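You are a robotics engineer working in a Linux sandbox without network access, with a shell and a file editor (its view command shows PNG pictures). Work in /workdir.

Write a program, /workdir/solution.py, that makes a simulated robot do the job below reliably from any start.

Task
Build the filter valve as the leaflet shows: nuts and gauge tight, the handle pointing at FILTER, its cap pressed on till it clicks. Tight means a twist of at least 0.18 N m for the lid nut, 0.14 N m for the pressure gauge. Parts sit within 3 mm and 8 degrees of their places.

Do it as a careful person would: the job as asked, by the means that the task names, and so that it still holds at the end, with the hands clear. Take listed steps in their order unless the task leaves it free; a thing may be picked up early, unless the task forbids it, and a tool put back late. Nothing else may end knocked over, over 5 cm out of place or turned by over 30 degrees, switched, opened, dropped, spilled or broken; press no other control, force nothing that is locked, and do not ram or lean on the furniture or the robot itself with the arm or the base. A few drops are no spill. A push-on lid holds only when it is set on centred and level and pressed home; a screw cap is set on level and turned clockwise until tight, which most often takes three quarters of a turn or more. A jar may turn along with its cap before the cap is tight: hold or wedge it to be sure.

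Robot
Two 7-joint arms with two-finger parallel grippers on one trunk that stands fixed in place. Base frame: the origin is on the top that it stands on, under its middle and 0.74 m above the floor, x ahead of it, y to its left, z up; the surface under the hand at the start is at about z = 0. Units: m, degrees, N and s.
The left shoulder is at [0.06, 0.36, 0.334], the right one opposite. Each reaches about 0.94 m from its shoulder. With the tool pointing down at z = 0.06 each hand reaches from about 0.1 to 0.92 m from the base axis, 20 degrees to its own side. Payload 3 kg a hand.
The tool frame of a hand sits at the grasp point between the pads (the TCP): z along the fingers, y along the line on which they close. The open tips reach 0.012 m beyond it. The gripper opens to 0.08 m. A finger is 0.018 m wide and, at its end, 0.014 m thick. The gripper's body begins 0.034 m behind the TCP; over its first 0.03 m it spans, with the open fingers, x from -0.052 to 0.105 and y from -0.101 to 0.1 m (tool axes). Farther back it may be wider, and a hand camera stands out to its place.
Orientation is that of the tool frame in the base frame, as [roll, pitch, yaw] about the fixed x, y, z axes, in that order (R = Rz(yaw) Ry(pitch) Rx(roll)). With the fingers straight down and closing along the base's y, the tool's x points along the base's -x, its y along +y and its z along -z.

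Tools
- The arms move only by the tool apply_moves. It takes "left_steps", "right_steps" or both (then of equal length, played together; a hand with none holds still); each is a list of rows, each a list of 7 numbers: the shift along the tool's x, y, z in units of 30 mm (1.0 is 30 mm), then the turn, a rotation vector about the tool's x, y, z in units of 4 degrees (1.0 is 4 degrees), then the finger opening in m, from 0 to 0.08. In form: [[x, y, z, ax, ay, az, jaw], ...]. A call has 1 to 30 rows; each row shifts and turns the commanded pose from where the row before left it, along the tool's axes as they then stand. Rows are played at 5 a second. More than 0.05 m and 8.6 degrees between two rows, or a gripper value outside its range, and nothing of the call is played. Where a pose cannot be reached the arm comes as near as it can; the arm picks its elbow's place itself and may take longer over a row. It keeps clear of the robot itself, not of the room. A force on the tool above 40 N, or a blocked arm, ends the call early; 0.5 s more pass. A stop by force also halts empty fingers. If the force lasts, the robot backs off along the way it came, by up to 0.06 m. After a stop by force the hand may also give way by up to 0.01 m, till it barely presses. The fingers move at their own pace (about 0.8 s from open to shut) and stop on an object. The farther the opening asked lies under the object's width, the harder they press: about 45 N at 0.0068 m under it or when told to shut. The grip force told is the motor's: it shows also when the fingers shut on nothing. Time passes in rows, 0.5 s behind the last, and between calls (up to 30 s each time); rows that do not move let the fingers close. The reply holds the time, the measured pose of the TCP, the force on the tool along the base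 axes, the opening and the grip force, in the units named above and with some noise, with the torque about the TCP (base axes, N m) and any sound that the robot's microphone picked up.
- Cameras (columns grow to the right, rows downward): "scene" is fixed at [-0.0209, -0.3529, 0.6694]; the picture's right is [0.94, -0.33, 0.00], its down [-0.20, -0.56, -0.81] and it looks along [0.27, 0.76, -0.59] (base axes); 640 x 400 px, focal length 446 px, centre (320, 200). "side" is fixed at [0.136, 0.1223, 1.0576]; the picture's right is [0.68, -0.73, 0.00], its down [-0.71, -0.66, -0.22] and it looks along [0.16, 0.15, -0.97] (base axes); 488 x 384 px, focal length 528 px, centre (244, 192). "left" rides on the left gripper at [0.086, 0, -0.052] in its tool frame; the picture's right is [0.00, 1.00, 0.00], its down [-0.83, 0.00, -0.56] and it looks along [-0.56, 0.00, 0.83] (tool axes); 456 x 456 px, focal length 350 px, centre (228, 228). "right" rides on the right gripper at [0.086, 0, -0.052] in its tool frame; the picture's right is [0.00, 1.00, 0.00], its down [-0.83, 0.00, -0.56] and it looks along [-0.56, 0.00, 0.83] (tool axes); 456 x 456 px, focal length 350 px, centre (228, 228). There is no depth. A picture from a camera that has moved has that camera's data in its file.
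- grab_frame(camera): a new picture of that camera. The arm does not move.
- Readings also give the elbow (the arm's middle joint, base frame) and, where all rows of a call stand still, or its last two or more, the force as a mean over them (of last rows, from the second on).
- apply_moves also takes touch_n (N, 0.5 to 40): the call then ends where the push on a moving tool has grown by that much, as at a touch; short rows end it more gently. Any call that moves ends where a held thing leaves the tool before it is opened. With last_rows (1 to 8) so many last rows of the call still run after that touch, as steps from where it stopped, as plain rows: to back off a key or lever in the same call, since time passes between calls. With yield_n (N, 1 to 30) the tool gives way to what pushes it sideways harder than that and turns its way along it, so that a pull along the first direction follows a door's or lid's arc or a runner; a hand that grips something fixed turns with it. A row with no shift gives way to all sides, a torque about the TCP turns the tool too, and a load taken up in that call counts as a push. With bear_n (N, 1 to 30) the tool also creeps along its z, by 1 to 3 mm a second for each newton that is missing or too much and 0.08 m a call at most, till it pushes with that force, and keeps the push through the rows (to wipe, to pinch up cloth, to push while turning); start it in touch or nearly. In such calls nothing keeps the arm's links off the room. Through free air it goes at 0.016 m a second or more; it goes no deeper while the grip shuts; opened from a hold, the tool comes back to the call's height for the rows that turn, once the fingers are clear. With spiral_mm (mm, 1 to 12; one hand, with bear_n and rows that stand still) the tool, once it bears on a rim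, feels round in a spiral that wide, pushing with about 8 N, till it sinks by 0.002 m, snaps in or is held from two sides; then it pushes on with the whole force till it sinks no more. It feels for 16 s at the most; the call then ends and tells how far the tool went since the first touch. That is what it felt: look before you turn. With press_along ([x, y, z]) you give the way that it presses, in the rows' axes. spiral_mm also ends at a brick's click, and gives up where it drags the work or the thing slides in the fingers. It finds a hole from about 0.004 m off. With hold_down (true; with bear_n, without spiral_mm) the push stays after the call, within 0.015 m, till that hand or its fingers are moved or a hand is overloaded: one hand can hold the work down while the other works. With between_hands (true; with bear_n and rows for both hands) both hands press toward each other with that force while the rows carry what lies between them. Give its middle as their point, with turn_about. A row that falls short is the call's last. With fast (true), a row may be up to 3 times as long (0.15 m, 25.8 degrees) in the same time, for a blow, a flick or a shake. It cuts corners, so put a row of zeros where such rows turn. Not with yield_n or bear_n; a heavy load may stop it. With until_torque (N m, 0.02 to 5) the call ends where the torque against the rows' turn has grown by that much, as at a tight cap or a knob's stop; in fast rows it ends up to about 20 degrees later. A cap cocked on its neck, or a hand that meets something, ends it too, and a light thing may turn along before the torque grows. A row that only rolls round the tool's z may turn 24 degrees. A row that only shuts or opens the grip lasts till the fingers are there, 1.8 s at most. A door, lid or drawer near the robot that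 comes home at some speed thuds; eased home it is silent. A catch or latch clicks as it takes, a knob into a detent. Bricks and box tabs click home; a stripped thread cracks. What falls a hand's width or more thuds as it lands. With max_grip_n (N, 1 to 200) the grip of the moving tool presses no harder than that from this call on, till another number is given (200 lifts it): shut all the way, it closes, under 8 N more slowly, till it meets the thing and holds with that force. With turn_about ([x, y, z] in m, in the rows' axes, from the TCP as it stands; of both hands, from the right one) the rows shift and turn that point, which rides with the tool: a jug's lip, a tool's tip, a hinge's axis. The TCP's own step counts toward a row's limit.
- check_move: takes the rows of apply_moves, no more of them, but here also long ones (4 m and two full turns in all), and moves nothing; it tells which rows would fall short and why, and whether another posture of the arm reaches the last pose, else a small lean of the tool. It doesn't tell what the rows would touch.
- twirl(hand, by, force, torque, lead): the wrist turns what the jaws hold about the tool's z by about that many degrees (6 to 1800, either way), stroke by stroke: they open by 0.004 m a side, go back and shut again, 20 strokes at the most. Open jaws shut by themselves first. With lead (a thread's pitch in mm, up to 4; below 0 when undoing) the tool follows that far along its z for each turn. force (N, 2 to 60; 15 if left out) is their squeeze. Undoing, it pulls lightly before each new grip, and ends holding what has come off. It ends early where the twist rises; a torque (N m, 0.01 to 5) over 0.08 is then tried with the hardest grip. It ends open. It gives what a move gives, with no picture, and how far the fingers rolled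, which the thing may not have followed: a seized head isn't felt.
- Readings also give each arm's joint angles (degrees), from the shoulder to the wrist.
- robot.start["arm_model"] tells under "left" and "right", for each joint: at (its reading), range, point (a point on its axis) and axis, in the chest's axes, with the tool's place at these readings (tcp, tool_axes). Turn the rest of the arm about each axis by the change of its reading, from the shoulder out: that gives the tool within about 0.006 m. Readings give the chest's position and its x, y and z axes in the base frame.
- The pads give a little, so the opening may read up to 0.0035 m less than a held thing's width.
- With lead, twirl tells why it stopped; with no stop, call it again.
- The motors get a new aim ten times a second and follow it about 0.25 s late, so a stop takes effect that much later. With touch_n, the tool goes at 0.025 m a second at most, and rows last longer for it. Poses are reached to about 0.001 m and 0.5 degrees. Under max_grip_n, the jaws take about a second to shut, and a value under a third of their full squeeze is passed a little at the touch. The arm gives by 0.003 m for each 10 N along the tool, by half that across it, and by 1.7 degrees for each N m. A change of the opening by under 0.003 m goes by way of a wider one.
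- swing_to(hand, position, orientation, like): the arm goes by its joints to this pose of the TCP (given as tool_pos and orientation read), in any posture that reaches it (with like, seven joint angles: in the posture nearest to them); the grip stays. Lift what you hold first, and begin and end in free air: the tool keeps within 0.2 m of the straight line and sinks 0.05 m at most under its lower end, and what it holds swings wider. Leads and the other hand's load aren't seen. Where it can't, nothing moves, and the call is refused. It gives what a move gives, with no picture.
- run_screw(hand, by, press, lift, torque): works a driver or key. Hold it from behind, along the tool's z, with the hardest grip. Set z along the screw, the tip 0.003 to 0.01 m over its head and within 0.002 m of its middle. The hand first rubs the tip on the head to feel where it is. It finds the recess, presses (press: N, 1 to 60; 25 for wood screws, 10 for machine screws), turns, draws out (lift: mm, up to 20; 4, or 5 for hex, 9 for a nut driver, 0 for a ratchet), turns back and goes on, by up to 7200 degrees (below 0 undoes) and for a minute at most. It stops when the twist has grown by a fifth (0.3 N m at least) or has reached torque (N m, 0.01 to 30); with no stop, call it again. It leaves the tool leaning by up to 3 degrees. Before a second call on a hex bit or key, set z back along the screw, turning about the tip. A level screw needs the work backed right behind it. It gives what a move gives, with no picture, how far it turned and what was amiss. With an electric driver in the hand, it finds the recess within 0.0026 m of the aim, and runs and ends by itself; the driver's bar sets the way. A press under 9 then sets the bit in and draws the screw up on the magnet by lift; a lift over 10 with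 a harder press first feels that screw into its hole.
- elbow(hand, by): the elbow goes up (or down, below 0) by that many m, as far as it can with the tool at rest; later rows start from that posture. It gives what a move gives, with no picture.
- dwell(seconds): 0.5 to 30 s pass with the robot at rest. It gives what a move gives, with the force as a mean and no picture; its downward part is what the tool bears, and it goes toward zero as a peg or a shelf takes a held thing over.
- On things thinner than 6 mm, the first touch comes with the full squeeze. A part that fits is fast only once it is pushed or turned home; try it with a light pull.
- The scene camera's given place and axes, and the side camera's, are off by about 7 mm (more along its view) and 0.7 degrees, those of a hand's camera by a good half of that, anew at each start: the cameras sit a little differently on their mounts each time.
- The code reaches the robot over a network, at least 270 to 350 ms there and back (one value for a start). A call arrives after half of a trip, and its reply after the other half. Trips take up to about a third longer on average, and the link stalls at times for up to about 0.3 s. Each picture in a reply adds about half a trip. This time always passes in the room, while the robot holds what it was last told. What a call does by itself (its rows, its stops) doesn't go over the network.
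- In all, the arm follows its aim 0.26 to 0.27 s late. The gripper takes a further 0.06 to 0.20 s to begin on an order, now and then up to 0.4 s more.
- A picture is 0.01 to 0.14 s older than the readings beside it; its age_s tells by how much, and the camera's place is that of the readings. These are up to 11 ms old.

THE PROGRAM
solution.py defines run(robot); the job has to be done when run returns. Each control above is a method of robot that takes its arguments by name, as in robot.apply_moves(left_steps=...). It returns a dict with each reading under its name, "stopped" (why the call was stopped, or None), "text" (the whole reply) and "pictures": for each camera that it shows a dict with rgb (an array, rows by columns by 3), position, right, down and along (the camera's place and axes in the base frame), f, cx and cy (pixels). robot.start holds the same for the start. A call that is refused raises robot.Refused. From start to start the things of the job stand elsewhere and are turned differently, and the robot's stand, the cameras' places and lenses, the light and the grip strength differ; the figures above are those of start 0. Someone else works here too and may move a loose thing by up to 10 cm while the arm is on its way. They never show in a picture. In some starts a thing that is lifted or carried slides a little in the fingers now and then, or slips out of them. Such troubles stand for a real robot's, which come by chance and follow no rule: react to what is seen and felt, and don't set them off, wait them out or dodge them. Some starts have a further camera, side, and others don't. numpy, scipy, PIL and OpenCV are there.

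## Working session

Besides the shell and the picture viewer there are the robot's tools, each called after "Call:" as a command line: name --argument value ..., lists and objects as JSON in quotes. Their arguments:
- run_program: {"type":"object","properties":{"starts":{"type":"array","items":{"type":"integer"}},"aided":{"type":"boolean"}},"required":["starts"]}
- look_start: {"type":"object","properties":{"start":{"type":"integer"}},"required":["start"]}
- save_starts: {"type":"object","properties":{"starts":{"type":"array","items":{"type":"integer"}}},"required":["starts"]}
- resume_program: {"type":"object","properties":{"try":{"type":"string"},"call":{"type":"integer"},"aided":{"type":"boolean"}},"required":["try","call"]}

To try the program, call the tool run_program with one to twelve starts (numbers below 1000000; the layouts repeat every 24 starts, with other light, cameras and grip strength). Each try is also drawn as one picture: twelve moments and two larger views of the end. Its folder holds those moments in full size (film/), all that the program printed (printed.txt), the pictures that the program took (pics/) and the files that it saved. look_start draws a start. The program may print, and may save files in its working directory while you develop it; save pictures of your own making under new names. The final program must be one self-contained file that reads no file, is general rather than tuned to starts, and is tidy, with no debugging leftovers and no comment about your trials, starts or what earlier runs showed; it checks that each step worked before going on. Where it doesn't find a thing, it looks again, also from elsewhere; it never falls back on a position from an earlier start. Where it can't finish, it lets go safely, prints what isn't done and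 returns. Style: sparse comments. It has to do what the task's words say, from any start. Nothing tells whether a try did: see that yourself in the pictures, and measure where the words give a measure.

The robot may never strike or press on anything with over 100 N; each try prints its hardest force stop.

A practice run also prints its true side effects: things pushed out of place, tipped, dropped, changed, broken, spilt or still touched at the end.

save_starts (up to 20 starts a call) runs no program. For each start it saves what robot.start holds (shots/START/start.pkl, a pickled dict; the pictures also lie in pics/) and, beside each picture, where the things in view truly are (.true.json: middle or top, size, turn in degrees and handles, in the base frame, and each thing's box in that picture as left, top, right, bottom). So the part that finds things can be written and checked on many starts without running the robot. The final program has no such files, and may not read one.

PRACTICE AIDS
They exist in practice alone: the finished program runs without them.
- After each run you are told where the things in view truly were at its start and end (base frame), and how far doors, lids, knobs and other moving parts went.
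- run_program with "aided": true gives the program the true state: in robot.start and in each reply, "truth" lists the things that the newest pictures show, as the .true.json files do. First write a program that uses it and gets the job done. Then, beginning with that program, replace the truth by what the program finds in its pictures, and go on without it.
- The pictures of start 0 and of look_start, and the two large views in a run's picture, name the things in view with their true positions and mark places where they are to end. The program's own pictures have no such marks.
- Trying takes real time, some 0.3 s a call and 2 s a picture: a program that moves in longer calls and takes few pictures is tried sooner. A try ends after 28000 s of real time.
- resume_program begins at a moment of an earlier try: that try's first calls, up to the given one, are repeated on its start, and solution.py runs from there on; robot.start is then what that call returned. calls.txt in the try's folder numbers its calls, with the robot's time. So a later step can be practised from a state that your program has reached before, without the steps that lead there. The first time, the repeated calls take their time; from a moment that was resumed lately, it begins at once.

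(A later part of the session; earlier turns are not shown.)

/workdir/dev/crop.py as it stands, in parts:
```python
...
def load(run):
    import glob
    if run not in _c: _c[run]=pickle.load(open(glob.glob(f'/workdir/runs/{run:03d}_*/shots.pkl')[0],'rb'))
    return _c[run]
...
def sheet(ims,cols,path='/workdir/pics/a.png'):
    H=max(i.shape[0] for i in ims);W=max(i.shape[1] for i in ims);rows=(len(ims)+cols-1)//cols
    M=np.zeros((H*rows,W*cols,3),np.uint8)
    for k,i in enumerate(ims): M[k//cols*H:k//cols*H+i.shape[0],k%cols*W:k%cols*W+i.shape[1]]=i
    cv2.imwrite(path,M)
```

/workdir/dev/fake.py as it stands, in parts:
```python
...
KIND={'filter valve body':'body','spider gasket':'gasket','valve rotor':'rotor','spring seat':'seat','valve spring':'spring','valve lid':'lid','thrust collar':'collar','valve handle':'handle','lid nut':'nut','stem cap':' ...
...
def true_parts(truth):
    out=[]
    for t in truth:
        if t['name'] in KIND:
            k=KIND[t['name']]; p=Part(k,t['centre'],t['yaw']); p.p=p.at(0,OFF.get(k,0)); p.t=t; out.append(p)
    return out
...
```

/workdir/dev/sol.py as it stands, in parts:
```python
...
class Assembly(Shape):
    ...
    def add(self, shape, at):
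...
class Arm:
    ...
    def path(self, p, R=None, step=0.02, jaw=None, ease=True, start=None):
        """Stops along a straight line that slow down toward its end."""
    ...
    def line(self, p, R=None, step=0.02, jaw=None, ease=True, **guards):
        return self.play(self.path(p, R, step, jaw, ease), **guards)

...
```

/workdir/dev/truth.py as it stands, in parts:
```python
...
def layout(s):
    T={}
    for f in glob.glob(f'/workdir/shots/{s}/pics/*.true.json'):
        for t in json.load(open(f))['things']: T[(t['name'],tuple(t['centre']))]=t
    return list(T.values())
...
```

```bash
cd /workdir; cat src/60_job.py; cat solution.py; cat dev/devjob.py
```

```text
# ---------------------------------------------------------------- the job

# In mm: width between the pads, height of the TCP and of the pads' contact over the foot, lowest fingertip height.
GRASPS = {"gasket": (22, 18.6, 11.5, 6.2), "rotor": (10.5, 88, 85, 70), "seat": (34.6, 13.4, 4.5, 1.2),
          "spring": (29.4, 15, 10, 1.2), "lid": (49, 55, 49, 30), "nut": (24.6, 15, 9, 1.2), "gauge": (42, 26, 21, 8),
          "collar": (42.6, 13.4, 4.5, 1.2), "handle": (30, 15, 10, 1.2), "cap": (24.6, 13.4, 6.5, 1.2)}
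TURNED = ("body", "gasket", "lid", "handle", "spring")
HOVER = 0.06
STEM_TOP = 149.5


class Job:
    def __init__(self, robot):
        state = dict(robot.start)
        self.room = Room()
        self.arm, self.spare = (Arm(robot, hand, state, self.room) for hand in ("left", "right"))
        self.arm.other, self.spare.other = self.spare, self.arm
        self.body, self.held, self.hold = None, None, None

    def park_spare_arm(self):
        p, R = self.spare.aim
        self.spare.line([p[0] - 0.1, p[1], 0.42], step=0.04, ease=False)
        if not self.spare.travel(np.array([-50.0, -35, 0, 125, 0, 90, -45])):
            raise Trouble("the right arm cannot be parked")

    def view(self, target, distance, yaws, leans, gap=0.08):
        """Take a picture of a place from the handiest of the given directions."""
        options = []
        for yaw in yaws:
            for rank, lean in enumerate(leans):
                R = tool_axes(yaw, lean)
                options.append((target - R @ (CAMERA_AT + distance * CAMERA_ALONG), R, 0.4 * rank))
        self.arm.approach(options, 0.0, gap, floor=0.03)
        self.arm.line(*self.arm.aim)
        return self.arm.shot()

    def calibrate(self):
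        shots = []
        for offset, lean, distance, aside in ((0, -34, 0.24, 0), (0, 0, 0.2, 0.05), (90, 0, 0.2, -0.05),
                                              (180, 0, 0.2, 0.05), (270, 0, 0.2, -0.05)):
            yaws = 180 + offset + np.arange(-30, 31, 15)
            try:
                shots.append(self.view(self.body.at(z=60) + aside * unit(270 + offset), distance, yaws, (lean, lean - 10)))
            except Trouble:
                continue
            if len(shots) == 1:
                search(shots[0], self.body, 0.02, np.arange(-6, 7, 2), step=0.002)
        quality = fit(shots, self.body, [0, 1, 5], reaches=(12, 10, 8, 6, 4, 3, 2, 1.5, 1.2, 1.2), calibrate=True)
        note("calibrated", self.arm.mount, self.body.p, self.body.yaw, quality)

    def locate(self, shot, part, span=0.012, others=()):
        turns = {"spring": np.arange(0, 360, 30)}.get(part.kind, np.arange(-6, 7, 3) if part.kind in TURNED else (0,))
        search(shot, part, span, turns, others)
        return fit([shot], part, [0, 1, 5] if part.kind in TURNED else [0, 1], others)

    def grasp_options(self, part, tilted):
        width, height, contact, lowest = np.array(GRASPS[part.kind]) / 1000
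        flats = part.kind in ("rotor", "handle")
        yaws = part.yaw + np.array([90, 270]) if flats else np.arange(0, 360, 15 if tilted else 10)
        leans = (0, -10, 10, -20, 20, -30, 30) if tilted else (0,)
        rolls = (0, -8, 8, -15, 15, -22, 22) if tilted and part.kind == "handle" else (0,)
        options = []
        for lean in leans:
            for roll in rolls:
                R = tool_axes(0, lean, roll)
                drop = -(finger_points(width + 0.012) @ R.T)[:, 2].min()
                for R in tool_axes(yaws, lean, roll):
                    p = part.p + [0, 0, contact] - (height - contact) * R[:, 2]
                    p[2] = max(p[2], part.p[2] + lowest + drop)
                    options.append((p, R, np.hypot(lean, roll) / 14 + 2.5 * bool(lean or roll)))
        return options

    def pick(self, part):
        arm = self.arm
        opening = GRASPS[part.kind][0] / 1000 + 0.012
        back = 0.035 if part.kind == "rotor" else HOVER
        p, R = arm.approach(self.grasp_options(part, True), back, opening, skip=[part])
        arm.grip(0.08)
        before = part.p.copy(), part.yaw
        quality = self.locate(arm.shot(), part)
        note("located", part.kind, part.p, part.yaw, quality, "tilt", np.degrees(np.arccos(-R[2, 2])))
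        spin = turn(2, part.yaw - before[1] if part.kind == "handle" else 0)
        p, R = part.p + spin @ (p - before[0]), spin @ R
        arm.line(p - 0.03 * R[:, 2], R, jaw=opening)
        if arm.line(p, step=0.005, touch_n=5):
            raise Trouble("the fingers met something")
        tool = arm.pose
        arm.grip(0.0, 25)
        note("gripped", arm.gap, arm.read("gripper_force"), arm.read("ft_force"))
        offset = tool[1].T @ (part.p - tool[0])
        offset[1] -= (offset + tool[1][2] * GRASPS[part.kind][2] / 1000)[1]
        self.held, self.hold = part, (offset, tool[1].T @ part.R)
        self.room.parts.remove(part)
        arm.line(p - back * R[:, 2])
        arm.load = offset + np.vstack([part.shape.radius * unit(np.arange(0, 360, 30)), [0, 0, 0]]) @ self.hold[1].T
        if arm.gap < 0.004:
            raise Trouble("lost")

    def set_aside(self):
        """Put the held part down where the upright hand can take it."""
        arm, part = self.arm, self.held
        spots = self.room.grid[::3, ::3].reshape(-1, 3)
        reach = np.linalg.norm((spots - arm.kin.shoulder)[:, :2], axis=1)
        spots = spots[(reach > 0.3) & (reach < 0.6) & (spots[:, 0] > 0.2)]
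        room = np.minimum(self.room.clearance(spots + [0, 0, 0.004]) - part.shape.radius,
                          self.room.clearance(spots + [0, 0, 0.05]) - 0.06)
        cost = 3 * np.clip(1 - room / 0.05, 0, 2) ** 2 + np.linalg.norm(spots - part.p, axis=1)
        upright = self.hold[1].T
        options = [(self.tool_for(spots[k], R), R, cost[k]) for k in np.argsort(cost)[:12]
                   for R in turn(2, np.arange(0, 360, 20)) @ upright]
        p, R = arm.approach(options, 0.05, arm.gap + 0.012, floor=-0.002)
        arm.line(p + [0, 0, 0.005], step=0.008, touch_n=4)
        stopped = arm.line(p - [0, 0, 0.001], step=0.001, ease=False, touch_n=3)
        note("set aside", self.foot_height(), stopped)
        part.p, part.R = (arm.pose[0] + R @ self.hold[0]) * [1, 1, 0], R @ self.hold[1]
        self.room.parts.append(part)
        self.let_go(0.05)

    def let_go(self, rise):
        arm = self.arm
        arm.grip(min(arm.gap + 0.012, 0.08))
        self.held, arm.load = None, np.zeros((0, 3))
        arm.line(arm.aim[0] - rise * arm.aim[1][:, 2], step=0.012)

    def check_hold(self, shot):
        part, (p, R) = self.held, shot.tool
        part.p, part.R = p + R @ self.hold[0], R @ self.hold[1]
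        first = part.p, part.R
        search(shot, part, 0.003, np.arange(-12, 13, 1.5) if part.kind in TURNED else (0,), step=0.0006)
        quality = fit([shot], part, [0, 1, 5] if part.kind in TURNED else [0, 1], frame=R)
        note("hold", part.kind, self.hold[0] * 1000, "moved", R.T @ (part.p - first[0]) * 1000, rotvec(R.T @ part.R @ first[1].T @ R).round(1), quality)
        self.hold = R.T @ (part.p - p), R.T @ part.R

    def tool_for(self, foot, R):
        return foot - R @ self.hold[0]

    def bring(self, spot, entry, yaws=None, twist=0.0, final=None):
        """Hover with the held part over a spot of the body; returns the tool's axes."""
        arm, body = self.arm, self.body
        yaws = np.arange(0, 360, 10) if yaws is None else yaws
        options = [(self.tool_for(body.at(*spot, final), R), R, 0.0) for R in tool_axes(np.array(yaws))]
        before = body.yaw
        p, R = arm.approach(options, (entry - final + 22) / 1000, arm.gap + 0.01, twist=twist, skip=[body] * (self.held.kind == "gasket"))
        arm.line(*arm.aim)
        shot = arm.shot()
        self.check_hold(shot)
        old = body.p, body.R
        quality = fit([shot], body, [0, 1, 5], [self.held])
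        note("body", (body.p - old[0]) * 1000, body.yaw, quality)
        if self.held.kind == "lid":
            body.p, body.R = old
        if self.held.kind in ("gasket", "rotor", "lid", "handle"):
            R = turn(2, wrap(body.yaw - heading((R @ self.hold[1])[:, 0]), 72 if self.held.kind == "gasket" else 180)) @ R
        return R

    def lower(self, spot, R, gates, final, press=4.0):
        """Lower the held part over `spot`, slowly at the heights where it has to enter; returns its foot's height."""
        arm, lag = self.arm, np.zeros(3)
        stages = [(gates[0] + 12, 3), (gates[0] + 4, 2)]
        for gate in gates:
            stages += [(gate + 3, 3), (gate - 3, 1)]
        stages += [(final + 2.5, 3), (final - 3, 1)] if press else [(final, 3)]
        for z, step in stages:
            if self.foot_height() < z + 2:
                continue
            goal = self.tool_for(self.body.at(*spot, z), R)
            guard = {"touch_n": press if z < final else 5} if z < gates[0] + 4 else {}
            stopped = arm.line(goal - lag, R, step=step / 1000, ease=False, **guard)
            note("  down", z, self.foot_height(), ((arm.pose[0] - goal) * 1000)[:2].round(1), arm.read("ft_force"), arm.read("moment"), bool(stopped))
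            if stopped:
                break
            lag = (arm.pose[0] - arm.aim[0]) * [1, 1, 0]
        return self.foot_height()

    def feel_in(self, width=3, force=8):
        arm = self.arm
        reply = arm.call("apply_moves", **arm.rows([(*arm.aim, arm.jaw)] * 2), bear_n=force, spiral_mm=width)
        arm.aim = arm.pose[0], arm.aim[1]
        note("felt", self.foot_height(), reply["text"][:110], reply["text"][110:220])
        return self.foot_height()

    def foot_height(self):
        p, R = self.arm.pose
        return 1000 * (p + R @ self.hold[0])[2]

    def release(self, at, rise=HOVER):
        part = self.held
        self.let_go(rise)
        self.body.shape.add(part.shape, np.array(at) / 1000)
        self.arm.grip(0.08)
        shot = self.arm.shot()
        old = self.body.p
        quality = fit([shot], self.body, [0, 1, 5])
        note("body", (self.body.p - old) * 1000, self.body.yaw, quality)
        return shot

    def take(self, kind):
        part = min((p for p in self.room.parts if p.kind == kind), key=lambda p: np.linalg.norm(p.p - self.body.p))
        self.pick(part)
        while self.hold[1][2, 2] > -0.999:
            self.set_aside()
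            self.pick(part)
        return part

    def yaws_for(self, period):
        """Tool yaws that give the held part the body's yaw."""
        offset = heading((tool_axes(0) @ self.hold[1])[:, 0])
        return self.body.yaw - offset + np.arange(0, 360, period)


def note(*things):
    pass
import sys; sys.path.insert(0,'/workdir/dev')
from devjob import *
def run(robot):
    J,r=restore(17,'lid',robot); A=J.arm; B=J.body; r.n=208
    rebuild(J,('rotor',(0,0,49)),('lid',(0,0,60)))
    A.state.update(robot.start); A.aim=A.pose; A.jaw=0
    try:
        true_body(J); T=true_parts(r.truth); note(A.gap)
        J.room.parts=[p for p in J.room.parts if p.kind!='nut']+[p for p in T if p.kind=='nut' and p.t['foot_top_z'][0]<.01]
        J.held=Part('nut',(0,0)); J.hold=(np.array([0,0,.015]),A.pose[1].T)
        R=J.bring(STUDS[0],82,twist=45,final=74); checkpoint('nut',J)
        R=R@turn(2,-45)
        z=J.lower(STUDS[0],R,[82],74,4); A.shot(); show_truth('nut'); checkpoint('nut2',J)
        p0=J.tool_for(B.at(*STUDS[0],78.2),R); A.line(p0,R)
        for k in range(26):
            p=p0-[0,0,min(k*.00025,.003)]
            st=A.play([(p,R@turn(2,a),0.0) for a in np.arange(15,91,15)],until_torque=.1,max_grip_n=25)
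            note('stroke',k,J.foot_height(),rotvec(R.T@A.pose[1])[2],A.read('ft_force'),A.read('moment'),A.gap,A.read('gripper_force'),str(st))
            if st: break
            A.play([(p,R@turn(2,90),.032)]+[(p,R@turn(2,a),.032) for a in np.arange(67.5,-1,-22.5)]+[(p,R,.032),(p,R,0)],max_grip_n=25)
            if k%4==0: A.shot(); show_truth('nut')
        A.shot(); show_truth('nut'); checkpoint('snug',J)
        p=A.aim[0]; a0=rotvec(R.T@A.pose[1])[2]
        A.play([(p,A.aim[1],.032)]+[(p,R@turn(2,a),.032) for a in np.linspace(a0,0,5)]+[(p,R,.032),(p,R,0)],max_grip_n=60)
        for a in np.arange(4,61,4):
            st=A.play([(p,R@turn(2,a),0.0)]*4)
            note('tighten',a,rotvec(R.T@A.pose[1])[2],A.read('left_mean force'[5:]),A.read('moment'),A.gap,A.read('gripper_force'),str(st))
            if a%12==0: A.shot(); show_truth('nut')
        A.grip(.036); A.shot(); show_truth('nut','lid')
    except Trouble as e: note('TROUBLE',str(e))
    finally: save()
import sys, time, pickle, numpy as np
import sol
from sol import *
LOG=open('log.txt','w',buffering=1); T0=time.time(); SHOTS=[]; CTX={}
def fmt(v):
    if isinstance(v,np.ndarray): return '['+' '.join(fmt(float(x)) for x in v.ravel())+']'
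    if isinstance(v,(float,np.floating)): return '%.4f'%v if abs(v)<1 and CTX.get('fine') else '%.3g'%v if abs(v)<1 else '%.1f'%v
    if isinstance(v,str): return v[:110]
    return str(v)
def note(*a):
    r=CTX.get('robot'); print('#%d/%d'%(r.n,len(SHOTS)-1) if r else '',*map(fmt,a),file=LOG)
sol.note=note
class Spy:
    def __init__(s,robot): s.r=robot; s.n=0; s.truth=robot.start.get('truth'); s.start=robot.start; s.Refused=robot.Refused; CTX['robot']=s; s.calls=open('spy.txt','w',buffering=1); s.gap=.08
    def __getattr__(s,name):
        def f(**k):
            t=time.time()
            try: r=getattr(s.r,name)(**k)
            except s.r.Refused as e: print('REFUSED',name,e,k if name=='swing_to' else '',file=s.calls); note('refused',name,str(e)); raise
            s.n+=1
            if r.get('truth'): s.truth=r['truth']
            s.gap=r.get('left_finger_gap',s.gap)
            if name=='grab_frame':
                p=dict(r['pictures'][k['camera']]); p.update(tag=str(s.n),truth=r.get('truth'),gap=s.gap,mount=CTX['job'].arm.mount.copy() if 'job' in CTX else None); SHOTS.append(p)
            extra={a:b for a,b in r.items() if not a.startswith(('right_','chest','left joints')) and a not in('text','truth','pictures','left_elbow','taken')}
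            print(s.n,name,'%.1fs'%(time.time()-t),{a:(len(b) if a.endswith('steps') else b) for a,b in k.items() if a not in('position','orientation','like')},extra,file=s.calls)
            for a,b in extra.items():
                if not a.startswith(('left_','clock','stopped','every row')): note('   >>',a,b)
            return r
        return f
def save(): pickle.dump(SHOTS,open('shots.pkl','wb')); note('real time',time.time()-T0)
KIND={'filter valve body':'body','spider gasket':'gasket','valve rotor':'rotor','spring seat':'seat','valve spring':'spring','valve lid':'lid','thrust collar':'collar','valve handle':'handle','lid nut':'nut','stem cap':'cap','pressure gauge':'gauge'}
OFF={'body':9.5,'lid':-3.5,'handle':-27.75}
def true_parts(truth):
    out=[]
    for t in truth:
        if t['name'] in KIND:
            k=KIND[t['name']]; p=Part(k,t['centre'],t['yaw']); p.p=p.at(0,OFF.get(k,0)); p.t=t; out.append(p)
    return out
def show_truth(*kinds):
    job=CTX['job']; T=true_parts(CTX['robot'].truth); b=[p for p in T if p.kind=='body']
    b=b[0] if b else job.body
    note('TRUE body',b.p[:2]*1000,b.yaw,'|',*[f"{p.kind} {fmt((b.R.T@(p.p-b.p)*1000)[:2].round())} z{p.t['foot_top_z'][0]*1000:.0f}-{p.t['foot_top_z'][1]*1000:.0f} y{wrap(p.yaw-b.yaw):.0f} t{p.t['tilt']};" for p in T if p.kind in kinds and np.linalg.norm(p.p-b.p)<.12])
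import os,glob
def checkpoint(name,J):
    r=CTX['robot']; J.arm.robot=J.spare.robot=None
    pickle.dump((J,r.n,r.truth,0),open(f'ck_{name}.pkl','wb')); J.arm.robot=J.spare.robot=r; note('CHECKPOINT',name,r.n)
def restore(run,name,robot):
    J,n,truth,sol_=pickle.load(open(glob.glob(f'/workdir/runs/{run:03d}_*/ck_{name}.pkl')[0],'rb'))
    r=Spy(robot); r.n=n; r.truth=robot.start.get('truth') or truth; J.arm.robot=J.spare.robot=r; CTX['job']=J; return J,r
def take(J,kind):
    r=CTX['robot']
    for attempt in range(3):
        J.arm.shot()
        for p in J.room.parts:
            if p.kind==kind:
                t=min((t for t in true_parts(r.truth) if t.kind==kind and t.t['foot_top_z'][0]<.01),key=lambda t:np.linalg.norm(t.p-p.p),default=p)
                if np.linalg.norm(t.p-p.p)<.11: p.p,p.R=t.p,t.R
        try: return J.take(kind)
        except Trouble as e:
            if str(e)!='lost': raise
        note('LOST',kind); J.room.parts.append(J.held); J.held=None; J.arm.load=np.zeros((0,3)); J.arm.grip(.08)
def rebuild(J,*items):
    J.body.shape=Assembly()
    for k,at in items: J.body.shape.add(SHAPES[k],np.array(at)/1000)
    for p in J.room.parts:
        if p.kind!='body': p.shape=SHAPES[p.kind]
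def true_body(J):
    J.arm.shot(); T=true_parts(CTX['robot'].truth); b=[p for p in T if p.kind=='body'][0]; J.body.p,J.body.R=b.p,b.R
```

```bash
cd /workdir; cat dev/main1.py; cat dev/fake.py; cat dev/crop.py; cat shm.py; cat dev/truth.py; ls runs; ls shots/0 shots/0/pics
```

```text
import sys; sys.path.insert(0,'/workdir/dev')
from devjob import *
def run(robot):
    J,r=restore(10,'cal',robot); A=J.arm
    A.mount[:]=[0.3,1.85,2.6,.16,.09,.2]
    try:
        take(J,'gasket'); R=J.bring((0,0),82,J.yaws_for(72),final=48); J.lower((0,0),R,66,38,6); J.release(); show_truth('gasket'); checkpoint('gasket',J)
        take(J,'rotor'); R=J.bring((0,0),82,J.yaws_for(180),final=43); J.lower((0,0),R,66,43,6); J.release(); show_truth('gasket','rotor'); checkpoint('rotor',J)
        J.add_solid(0,0,7.5,40,143)
        for i,k in enumerate(('seat','spring','seat')):
            take(J,k); R=J.bring((0,0),143,final=112); J.lower((0,0),R,140,102,0); J.release(); show_truth('rotor','seat','spring'); checkpoint(k+str(i),J)
        take(J,'lid'); R=J.bring((0,0),143,J.yaws_for(360),final=62); J.lower((0,0),R,110,62,4); J.release(); show_truth('rotor','seat','spring','lid'); checkpoint('lid',J)
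    except Trouble as e: note('TROUBLE',str(e))
    finally: save()
import pickle, numpy as np, time
from sol import *
import sol
from truth import layout
KIND={'filter valve body':'body','spider gasket':'gasket','valve rotor':'rotor','spring seat':'seat','valve spring':'spring','valve lid':'lid','thrust collar':'collar','valve handle':'handle','lid nut':'nut','stem cap':'cap','pressure gauge':'gauge'}
OFF={'body':9.5,'lid':-3.5,'handle':-27.75}
def true_parts(truth):
    out=[]
    for t in truth:
        if t['name'] in KIND:
            k=KIND[t['name']]; p=Part(k,t['centre'],t['yaw']); p.p=p.at(0,OFF.get(k,0)); p.t=t; out.append(p)
    return out
class Fake:
    class Refused(Exception): pass
    def __init__(s,n):
        s.start=pickle.load(open(f'/workdir/shots/{n}/start.pkl','rb')); s.kin={h:Kinematics(s.start,h) for h in('left','right')}; s.swings=0
    def st(s,hand,q):
        p,R=s.kin[hand].tool(q)
        return {'stopped':None,f'{hand}_joint angles':list(q),f'{hand}_tool_pos':p,f'{hand}_orientation':Rotation.from_matrix(R).as_euler('xyz',degrees=True)}
    def swing_to(s,hand,position,orientation,like): s.swings+=1; return s.st(hand,np.array(like))
    def check_move(s,**k): return {'text':'ok'}
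import pickle,cv2,numpy as np
_c={}
def load(run):
    import glob
    if run not in _c: _c[run]=pickle.load(open(glob.glob(f'/workdir/runs/{run:03d}_*/shots.pkl')[0],'rb'))
    return _c[run]
def crop(im,x,y,r,size=440,g=1,flip=False):
    M=np.array([[2*r/size,0,x-r],[0,2*r/size,y-r]],float)
    o=cv2.warpAffine(im,M,(size,size),flags=cv2.INTER_CUBIC|cv2.WARP_INVERSE_MAP)
    o=(255*(o/255.)**g).astype(np.uint8)[:,:,::-1]
    return np.ascontiguousarray(o[::-1,::-1] if flip else o)
def sheet(ims,cols,path='/workdir/pics/a.png'):
    H=max(i.shape[0] for i in ims);W=max(i.shape[1] for i in ims);rows=(len(ims)+cols-1)//cols
    M=np.zeros((H*rows,W*cols,3),np.uint8)
    for k,i in enumerate(ims): M[k//cols*H:k//cols*H+i.shape[0],k%cols*W:k%cols*W+i.shape[1]]=i
    cv2.imwrite(path,M)
import sys, cv2, numpy as np, pickle
# shm.py rundir out cols scale idx...
S=pickle.load(open(sys.argv[1]+'/shots.pkl','rb'))
out,cols,sc=sys.argv[2],int(sys.argv[3]),float(sys.argv[4])
idx=[int(a) for a in sys.argv[5:]] or range(len(S))
ims=[]
for k in idx:
    im=np.ascontiguousarray(S[k]['rgb'][:,:,::-1])
    im=(255*(im/255.)**0.7).astype(np.uint8)
    im=cv2.resize(im,None,fx=sc,fy=sc,interpolation=cv2.INTER_CUBIC if sc>1 else cv2.INTER_AREA)
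    cv2.putText(im,f"{k} {S[k]['tag']}",(4,14),0,.45,(0,255,255),1)
    ims.append(im)
H=max(i.shape[0] for i in ims);W=max(i.shape[1] for i in ims)
rows=(len(ims)+cols-1)//cols
M=np.zeros((H*rows,W*cols,3),np.uint8)
for k,i in enumerate(ims): M[k//cols*H:k//cols*H+i.shape[0],k%cols*W:k%cols*W+i.shape[1]]=i
cv2.imwrite(out,M)
import json,glob,pickle,numpy as np
def layout(s):
    T={}
    for f in glob.glob(f'/workdir/shots/{s}/pics/*.true.json'):
        for t in json.load(open(f))['things']: T[(t['name'],tuple(t['centre']))]=t
    return list(T.values())
if __name__=='__main__':
    for s in range(24):
        L=layout(s)
        near=[(t['name'].split()[-1],round(float(np.hypot(t['centre'][0]-.06,t['centre'][1]-.36)),2)) for t in L if np.hypot(t['centre'][0]-.06,t['centre'][1]-.36)<.22]
        b=[t for t in L if 'body' in t['name']][0]
        print(s,b['centre'][:2],b['yaw'],' '.join(f'{a}:{c}' for a,c in near), {t['foot_top_z'][0] for t in L},{t['tilt'] for t in L})
    for t in layout(20): print(t['name'],t['centre'][:2],t['yaw'],end='; ')
003_start0
004_start0
005_start0
006_start14
007_start18
008_start18
009_start14
010_start14
011_start14
012_start14
013_start14
014_start14
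015_start14
016_start14
017_start14
018_start14
019_start14
020_start14
shots/0:
pics
start.pkl

shots/0/pics:
000_left.json
000_left.png
000_left.true.json
000_right.json
000_right.png
000_right.true.json
000_scene.json
000_scene.png
000_scene.true.json
000_side.json
000_side.png
000_side.true.json
```

View /workdir/start0/pics/000_scene.png

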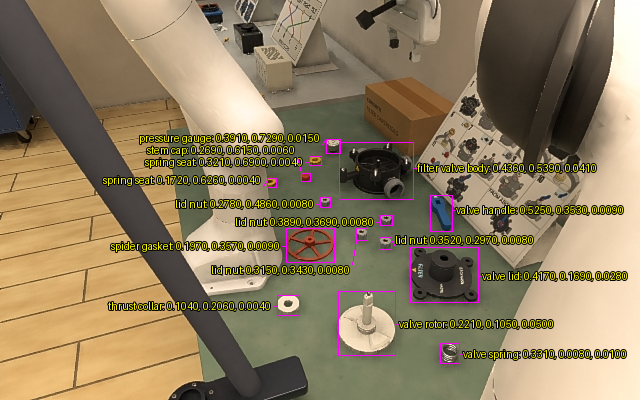

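View /workdir/start0/pics/000_side.png

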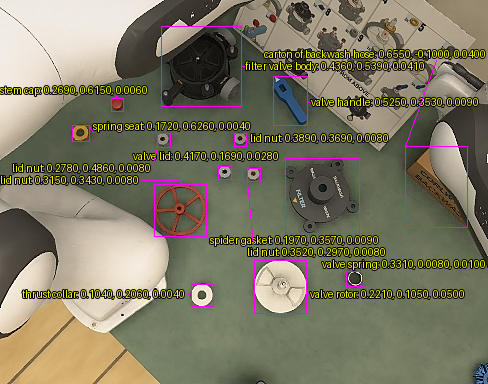

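```bash
cd /workdir; ls -la pics | head -60; for r in runs/00[3-9]*; do echo $r; ls $r | head -20 | tr '\n' ' '; ls $r/pics | wc -l; done
```

```text
total 10792
drwxr-xr-x 2 agent agent    4096 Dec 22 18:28 .
drwxr-xr-x 8 agent agent    4096 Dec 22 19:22 ..
-rw-r--r-- 1 agent agent 1281888 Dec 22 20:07 a.png
-rw-r--r-- 1 agent agent  570047 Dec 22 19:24 b.png
-rw-r--r-- 1 agent agent  147601 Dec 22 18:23 lay.png
-rw-r--r-- 1 agent agent 2213528 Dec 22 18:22 m0.png
-rw-r--r-- 1 agent agent 2244395 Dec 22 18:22 m1.png
-rw-r--r-- 1 agent agent 2274285 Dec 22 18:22 m2.png
-rw-r--r-- 1 agent agent 2295508 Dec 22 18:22 m3.png
runs/003_start0
calls.txt film film.png pics printed.txt solution.py 22
runs/004_start0
calls.txt film film.png pics printed.txt shots.pkl solution.py 42
runs/005_start0
calls.txt film film.png log.txt pics printed.txt solution.py 8
runs/006_start14
calls.txt film film.png log.txt pics printed.txt shots.pkl solution.py 66
runs/007_start18
calls.txt film film.png log.txt pics printed.txt solution.py 8
runs/008_start18
calls.txt film film.png log.txt pics printed.txt solution.py 8
runs/009_start14
calls.txt film film.png log.txt pics printed.txt shots.pkl solution.py spy.txt 20
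```

```bash
cd /workdir; ls runs/003_start0/pics; python shm.py runs/004_start0 pics/a.png 6 0.5
```

```text
000_left.json
000_left.png
000_right.json
000_right.png
000_scene.json
000_scene.png
000_side.json
000_side.png
002_left.json
002_left.png
004_left.json
004_left.png
007_left.json
007_left.png
009_left.json
009_left.png
011_left.json
011_left.png
013_left.json
013_left.png
016_left.json
016_left.png
```

View /workdir/pics/a.png

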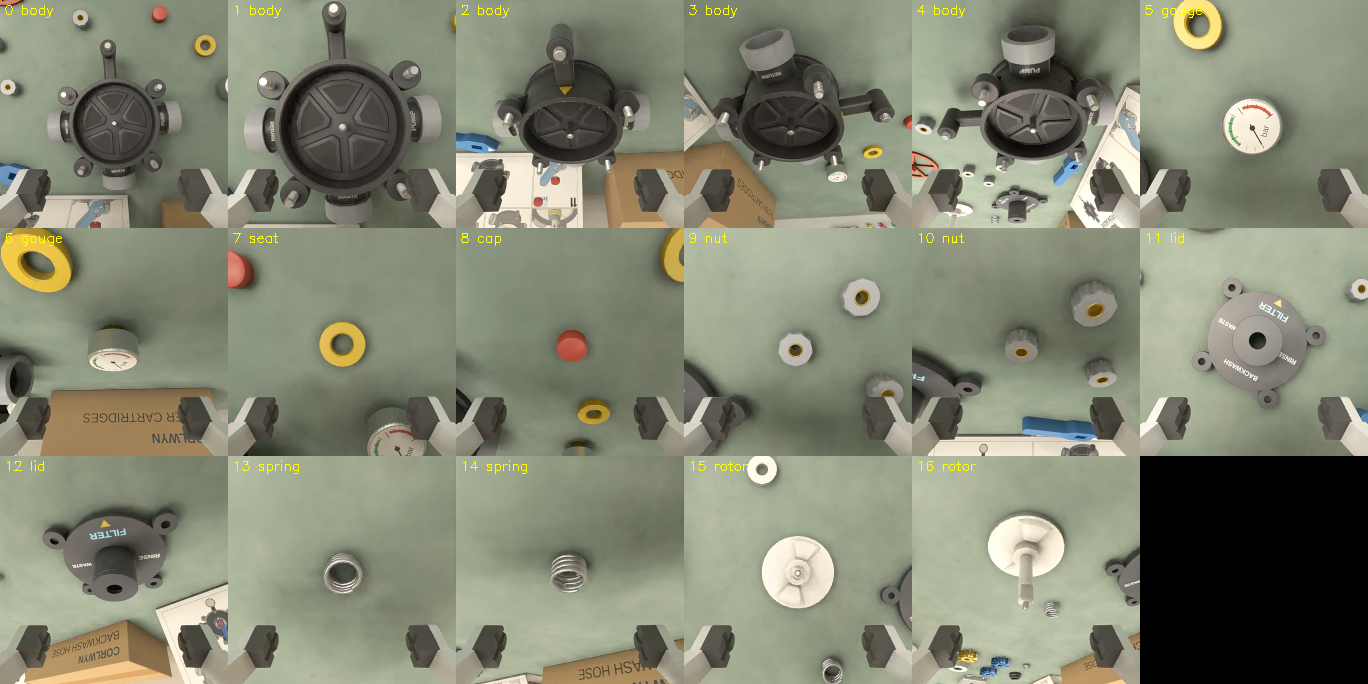

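```bash
cd /workdir; python -c "
import cv2,glob,numpy as np,sys
sys.path.insert(0,'dev')
from crop import sheet
ims=[cv2.imread(f)[::-1,::-1].copy() for f in sorted(glob.glob('runs/003_start0/pics/*_left.png'))[1:]]
sheet(ims,4)
"
```

```text
(no output)
```

View /workdir/pics/a.png

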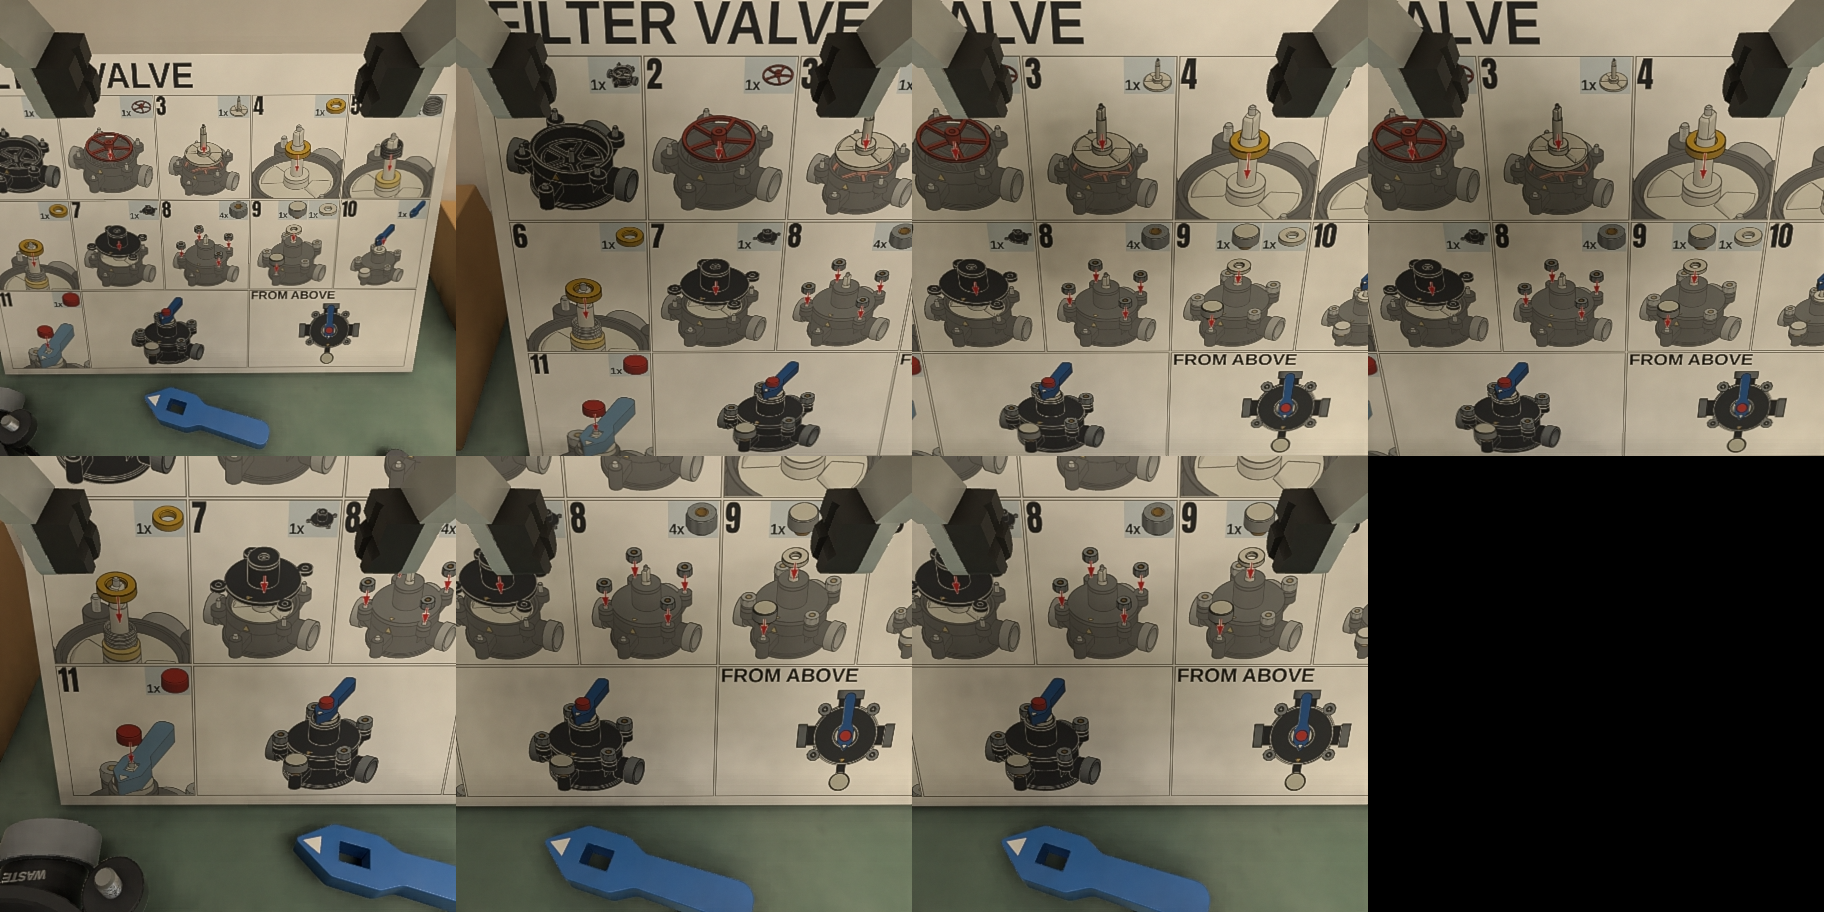

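```bash
cd /workdir; cat > dev/t10.py <<'E'
import pickle,cv2,numpy as np
from crop import sheet
ims=[]
for s in range(24):
    st=pickle.load(open(f'/workdir/shots/{s}/start.pkl','rb')); P=st['pictures']
    print(s,list(P),np.round(P['scene']['position'],2),np.round(P['side']['position'],2) if 'side' in P else '',np.round(st['left_tool_pos'],2),np.round(st['right_tool_pos'],2))
    if 'side' in P and len(ims)<9:
        p=P['scene']; im=np.ascontiguousarray(p['rgb'][:,:,::-1])
        A=np.array([p['right'],p['down'],p['along']])
        for z in np.arange(0,.7,.05):
            c=A@(np.array([.05,0,z])-p['position'])
            if c[2]>0: cv2.circle(im,tuple(int(v) for v in c[:2]/c[2]*p['f']+[p['cx'],p['cy']]),3,(0,0,255),-1)
        cv2.putText(im,str(s),(5,20),0,.7,(0,255,255),2); ims.append(im)
sheet(ims,3)
E
cd dev; python t10.py
```

```text
0 ['scene', 'right', 'left', 'side'] [-0.02 -0.35  0.67] [0.14 0.12 1.06] [0.46 0.48 0.37] [0.56 0.05 0.3 ]
1 ['scene', 'right', 'left', 'side'] [0.55 1.16 0.67] [-0.1   0.37  1.41] [0.07 0.78 0.34] [0.55 0.03 0.3 ]
2 ['scene', 'right', 'left', 'side'] [0.11 0.69 0.84] [0.08 0.1  1.05] [0.49 0.45 0.34] [ 0.48 -0.05  0.36]
3 ['scene', 'right', 'left', 'side'] [0.49 1.1  0.79] [0.1  0.54 1.08] [0.07 0.78 0.37] [0.55 0.1  0.37]
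4 ['scene', 'right', 'left', 'side'] [0.49 1.31 1.05] [-0.03 -0.25  0.82] [0.07 0.78 0.3 ] [0.48 0.02 0.27]
5 ['scene', 'right', 'left', 'side'] [ 0.37 -0.44  0.71] [0.06 0.21 1.14] [0.19 0.76 0.35] [0.58 0.   0.34]
6 ['scene', 'right', 'left', 'side'] [ 0.56 -0.59  0.7 ] [0.   0.02 1.02] [0.44 0.45 0.37] [ 0.68 -0.01  0.27]
7 ['scene', 'right', 'left', 'side'] [-0.03  1.04  0.75] [-0.12 -0.15  0.77] [0.37 0.56 0.3 ] [0.55 0.05 0.33]
8 ['scene', 'right', 'left', 'side'] [0.47 1.23 0.63] [0.09 0.69 1.06] [0.07 0.78 0.26] [0.62 0.04 0.31]
9 ['scene', 'right', 'left', 'side'] [0.16 0.77 0.68] [0.14 0.09 1.03] [0.5  0.36 0.31] [ 0.64 -0.1   0.28]
10 ['scene', 'right', 'left', 'side'] [0.52 1.29 1.09] [-0.01  0.63  1.41] [0.07 0.78 0.3 ] [0.56 0.06 0.36]
11 ['scene', 'right', 'left', 'side'] [0.61 0.58 0.88] [ 0.11 -0.12  1.01] [0.42 0.37 0.36] [ 0.62 -0.04  0.3 ]
12 ['scene', 'right', 'left', 'side'] [0.36 0.67 0.86] [-0.02 -0.06  1.04] [0.58 0.33 0.26] [ 0.65 -0.18  0.29]
13 ['scene', 'right', 'left', 'side'] [0.25 1.08 0.78] [0.14 0.14 1.02] [0.07 0.78 0.28] [0.48 0.03 0.27]
14 ['scene', 'right', 'left', 'side'] [0.46 0.99 0.89] [0.13 0.4  1.05] [0.07 0.78 0.27] [0.51 0.09 0.3 ]
15 ['scene', 'right', 'left', 'side'] [0.02 1.17 0.79] [0.47 0.36 1.47] [0.07 0.78 0.34] [0.55 0.08 0.35]
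16 ['scene', 'right', 'left', 'side'] [ 0.52 -0.67  0.65] [-0.01 -0.06  1.07] [0.51 0.44 0.27] [ 0.65 -0.11  0.29]
17 ['scene', 'right', 'left', 'side'] [-0.14  1.06  0.78] [0.1  0.08 1.09] [0.41 0.53 0.28] [0.64 0.02 0.26]
18 ['scene', 'right', 'left', 'side'] [ 0.09 -0.11  0.86] [0.45 0.45 1.06] [0.07 0.78 0.32] [0.53 0.1  0.35]
19 ['scene', 'right', 'left', 'side'] [0.05 1.12 0.65] [0.09 0.24 1.4 ] [0.37 0.53 0.33] [0.6  0.1  0.28]
20 ['scene', 'right', 'left', 'side'] [ 0.12 -0.72  0.65] [-0.02 -0.09  1.03] [0.56 0.34 0.35] [ 0.54 -0.15  0.36]
21 ['scene', 'right', 'left', 'side'] [0.08 1.29 0.7 ] [0.4  0.38 1.16] [0.07 0.78 0.37] [0.55 0.01 0.27]
22 ['scene', 'right', 'left', 'side'] [0.45 1.22 0.74] [-0.11  1.29  0.51] [0.07 0.78 0.36] [0.59 0.03 0.34]
23 ['scene', 'right', 'left', 'side'] [-0.17  0.37  0.83] [0.3  0.02 1.05] [0.51 0.19 0.31] [ 0.55 -0.27  0.36]
```

View /workdir/pics/a.png

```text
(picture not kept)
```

```bash
cd /workdir; cat dev/t6.py; cat > dev/t11.py <<'E'
import numpy as np, cv2
from fake import *
im=np.full((900,1900,3),255,np.uint8)
col={'body':(0,0,0),'gasket':(0,80,255),'rotor':(160,160,160),'seat':(0,200,230),'spring':(200,0,200),'lid':(90,90,90),'collar':(200,200,0),'handle':(255,80,0),'nut':(0,160,0),'cap':(0,0,255),'gauge':(120,60,160)}
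px=lambda x,y:(int(1150-y*1100),int(800-x*1100))
names=set()
for s in range(24):
    L=layout(s)
    for p in true_parts(L): cv2.circle(im,px(*p.p[:2]),int(p.shape.solids[0,2]*1100),col[p.kind],1)
    for t in L:
        if t['name'] not in KIND: names.add((t['name'],tuple(t['centre']),tuple(t['size']),t['yaw']))
for n in sorted(names): print(n)
for y in(.36,-.36): cv2.circle(im,px(.06,y),77,(0,0,0),2)
for x in np.arange(0,.71,.1): cv2.line(im,px(x,1),px(x,-.6),(230,230,230))
for y in np.arange(-.6,1.01,.1): cv2.line(im,px(0,y),px(.7,y),(230,230,230)); cv2.putText(im,'%.1f'%y,px(-.05,y),0,.4,(0,0,0))
cv2.imwrite('/workdir/pics/a.png',im)
E
cd dev; python t11.py | head -30
```

```text
from fake import *
import sys
for n in map(int,sys.argv[1:]):
    r=Fake(n); J=Job(r); A=J.arm
    J.room.parts=true_parts(layout(n)); X=J.room.grid[...,0]; J.room.set_heights(np.clip((X-.568)*1.38,0,.27))
    A.state.update(r.st('right',np.array([-50.0, -35, 0, 125, 0, 90, -45])))
    out=[]
    for g in J.room.parts:
        if g.kind=='body': continue
        t=time.time(); r.swings=0
        try:
            p,R=A.approach(J.grasp_options(g,[(0,0)]),HOVER,GRASPS[g.kind][2]/1000,skip=[g]); res=f'{r.swings}'
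        except Trouble: res='X'
        out.append(f'{g.kind}:{res}({time.time()-t:.1f})')
    print(n,*out)
('carton of backwash hose', (0.605, -0.05, 0.04), (0.34, 0.18, 0.08), -92.0)
('carton of backwash hose', (0.605, 0.0, 0.04), (0.34, 0.18, 0.08), -92.0)
('carton of backwash hose', (0.655, -0.1, 0.04), (0.34, 0.18, 0.08), -92.0)
('carton of backwash hose', (0.655, -0.05, 0.04), (0.34, 0.18, 0.08), -92.0)
('carton of backwash hose', (0.655, 0.0, 0.04), (0.34, 0.18, 0.08), -92.0)
('carton of backwash hose', (0.655, 0.05, 0.04), (0.34, 0.18, 0.08), -92.0)
('carton of filter cartridges', (0.555, 0.31, 0.06), (0.28, 0.17, 0.12), -87.0)
('carton of filter cartridges', (0.605, 0.46, 0.06), (0.28, 0.17, 0.12), -87.0)
('carton of filter cartridges', (0.655, 0.41, 0.06), (0.28, 0.17, 0.12), -87.0)
('carton of filter cartridges', (0.655, 0.51, 0.06), (0.28, 0.17, 0.12), -87.0)
('filter valve leaflet', (0.612, 0.321, 0.133), (0.42, 0.193, 0.265), -90.0)
('filter valve leaflet', (0.663, 0.077, 0.133), (0.42, 0.193, 0.265), -89.0)
('filter valve leaflet', (0.664, 0.1, 0.133), (0.42, 0.193, 0.265), -90.0)
```

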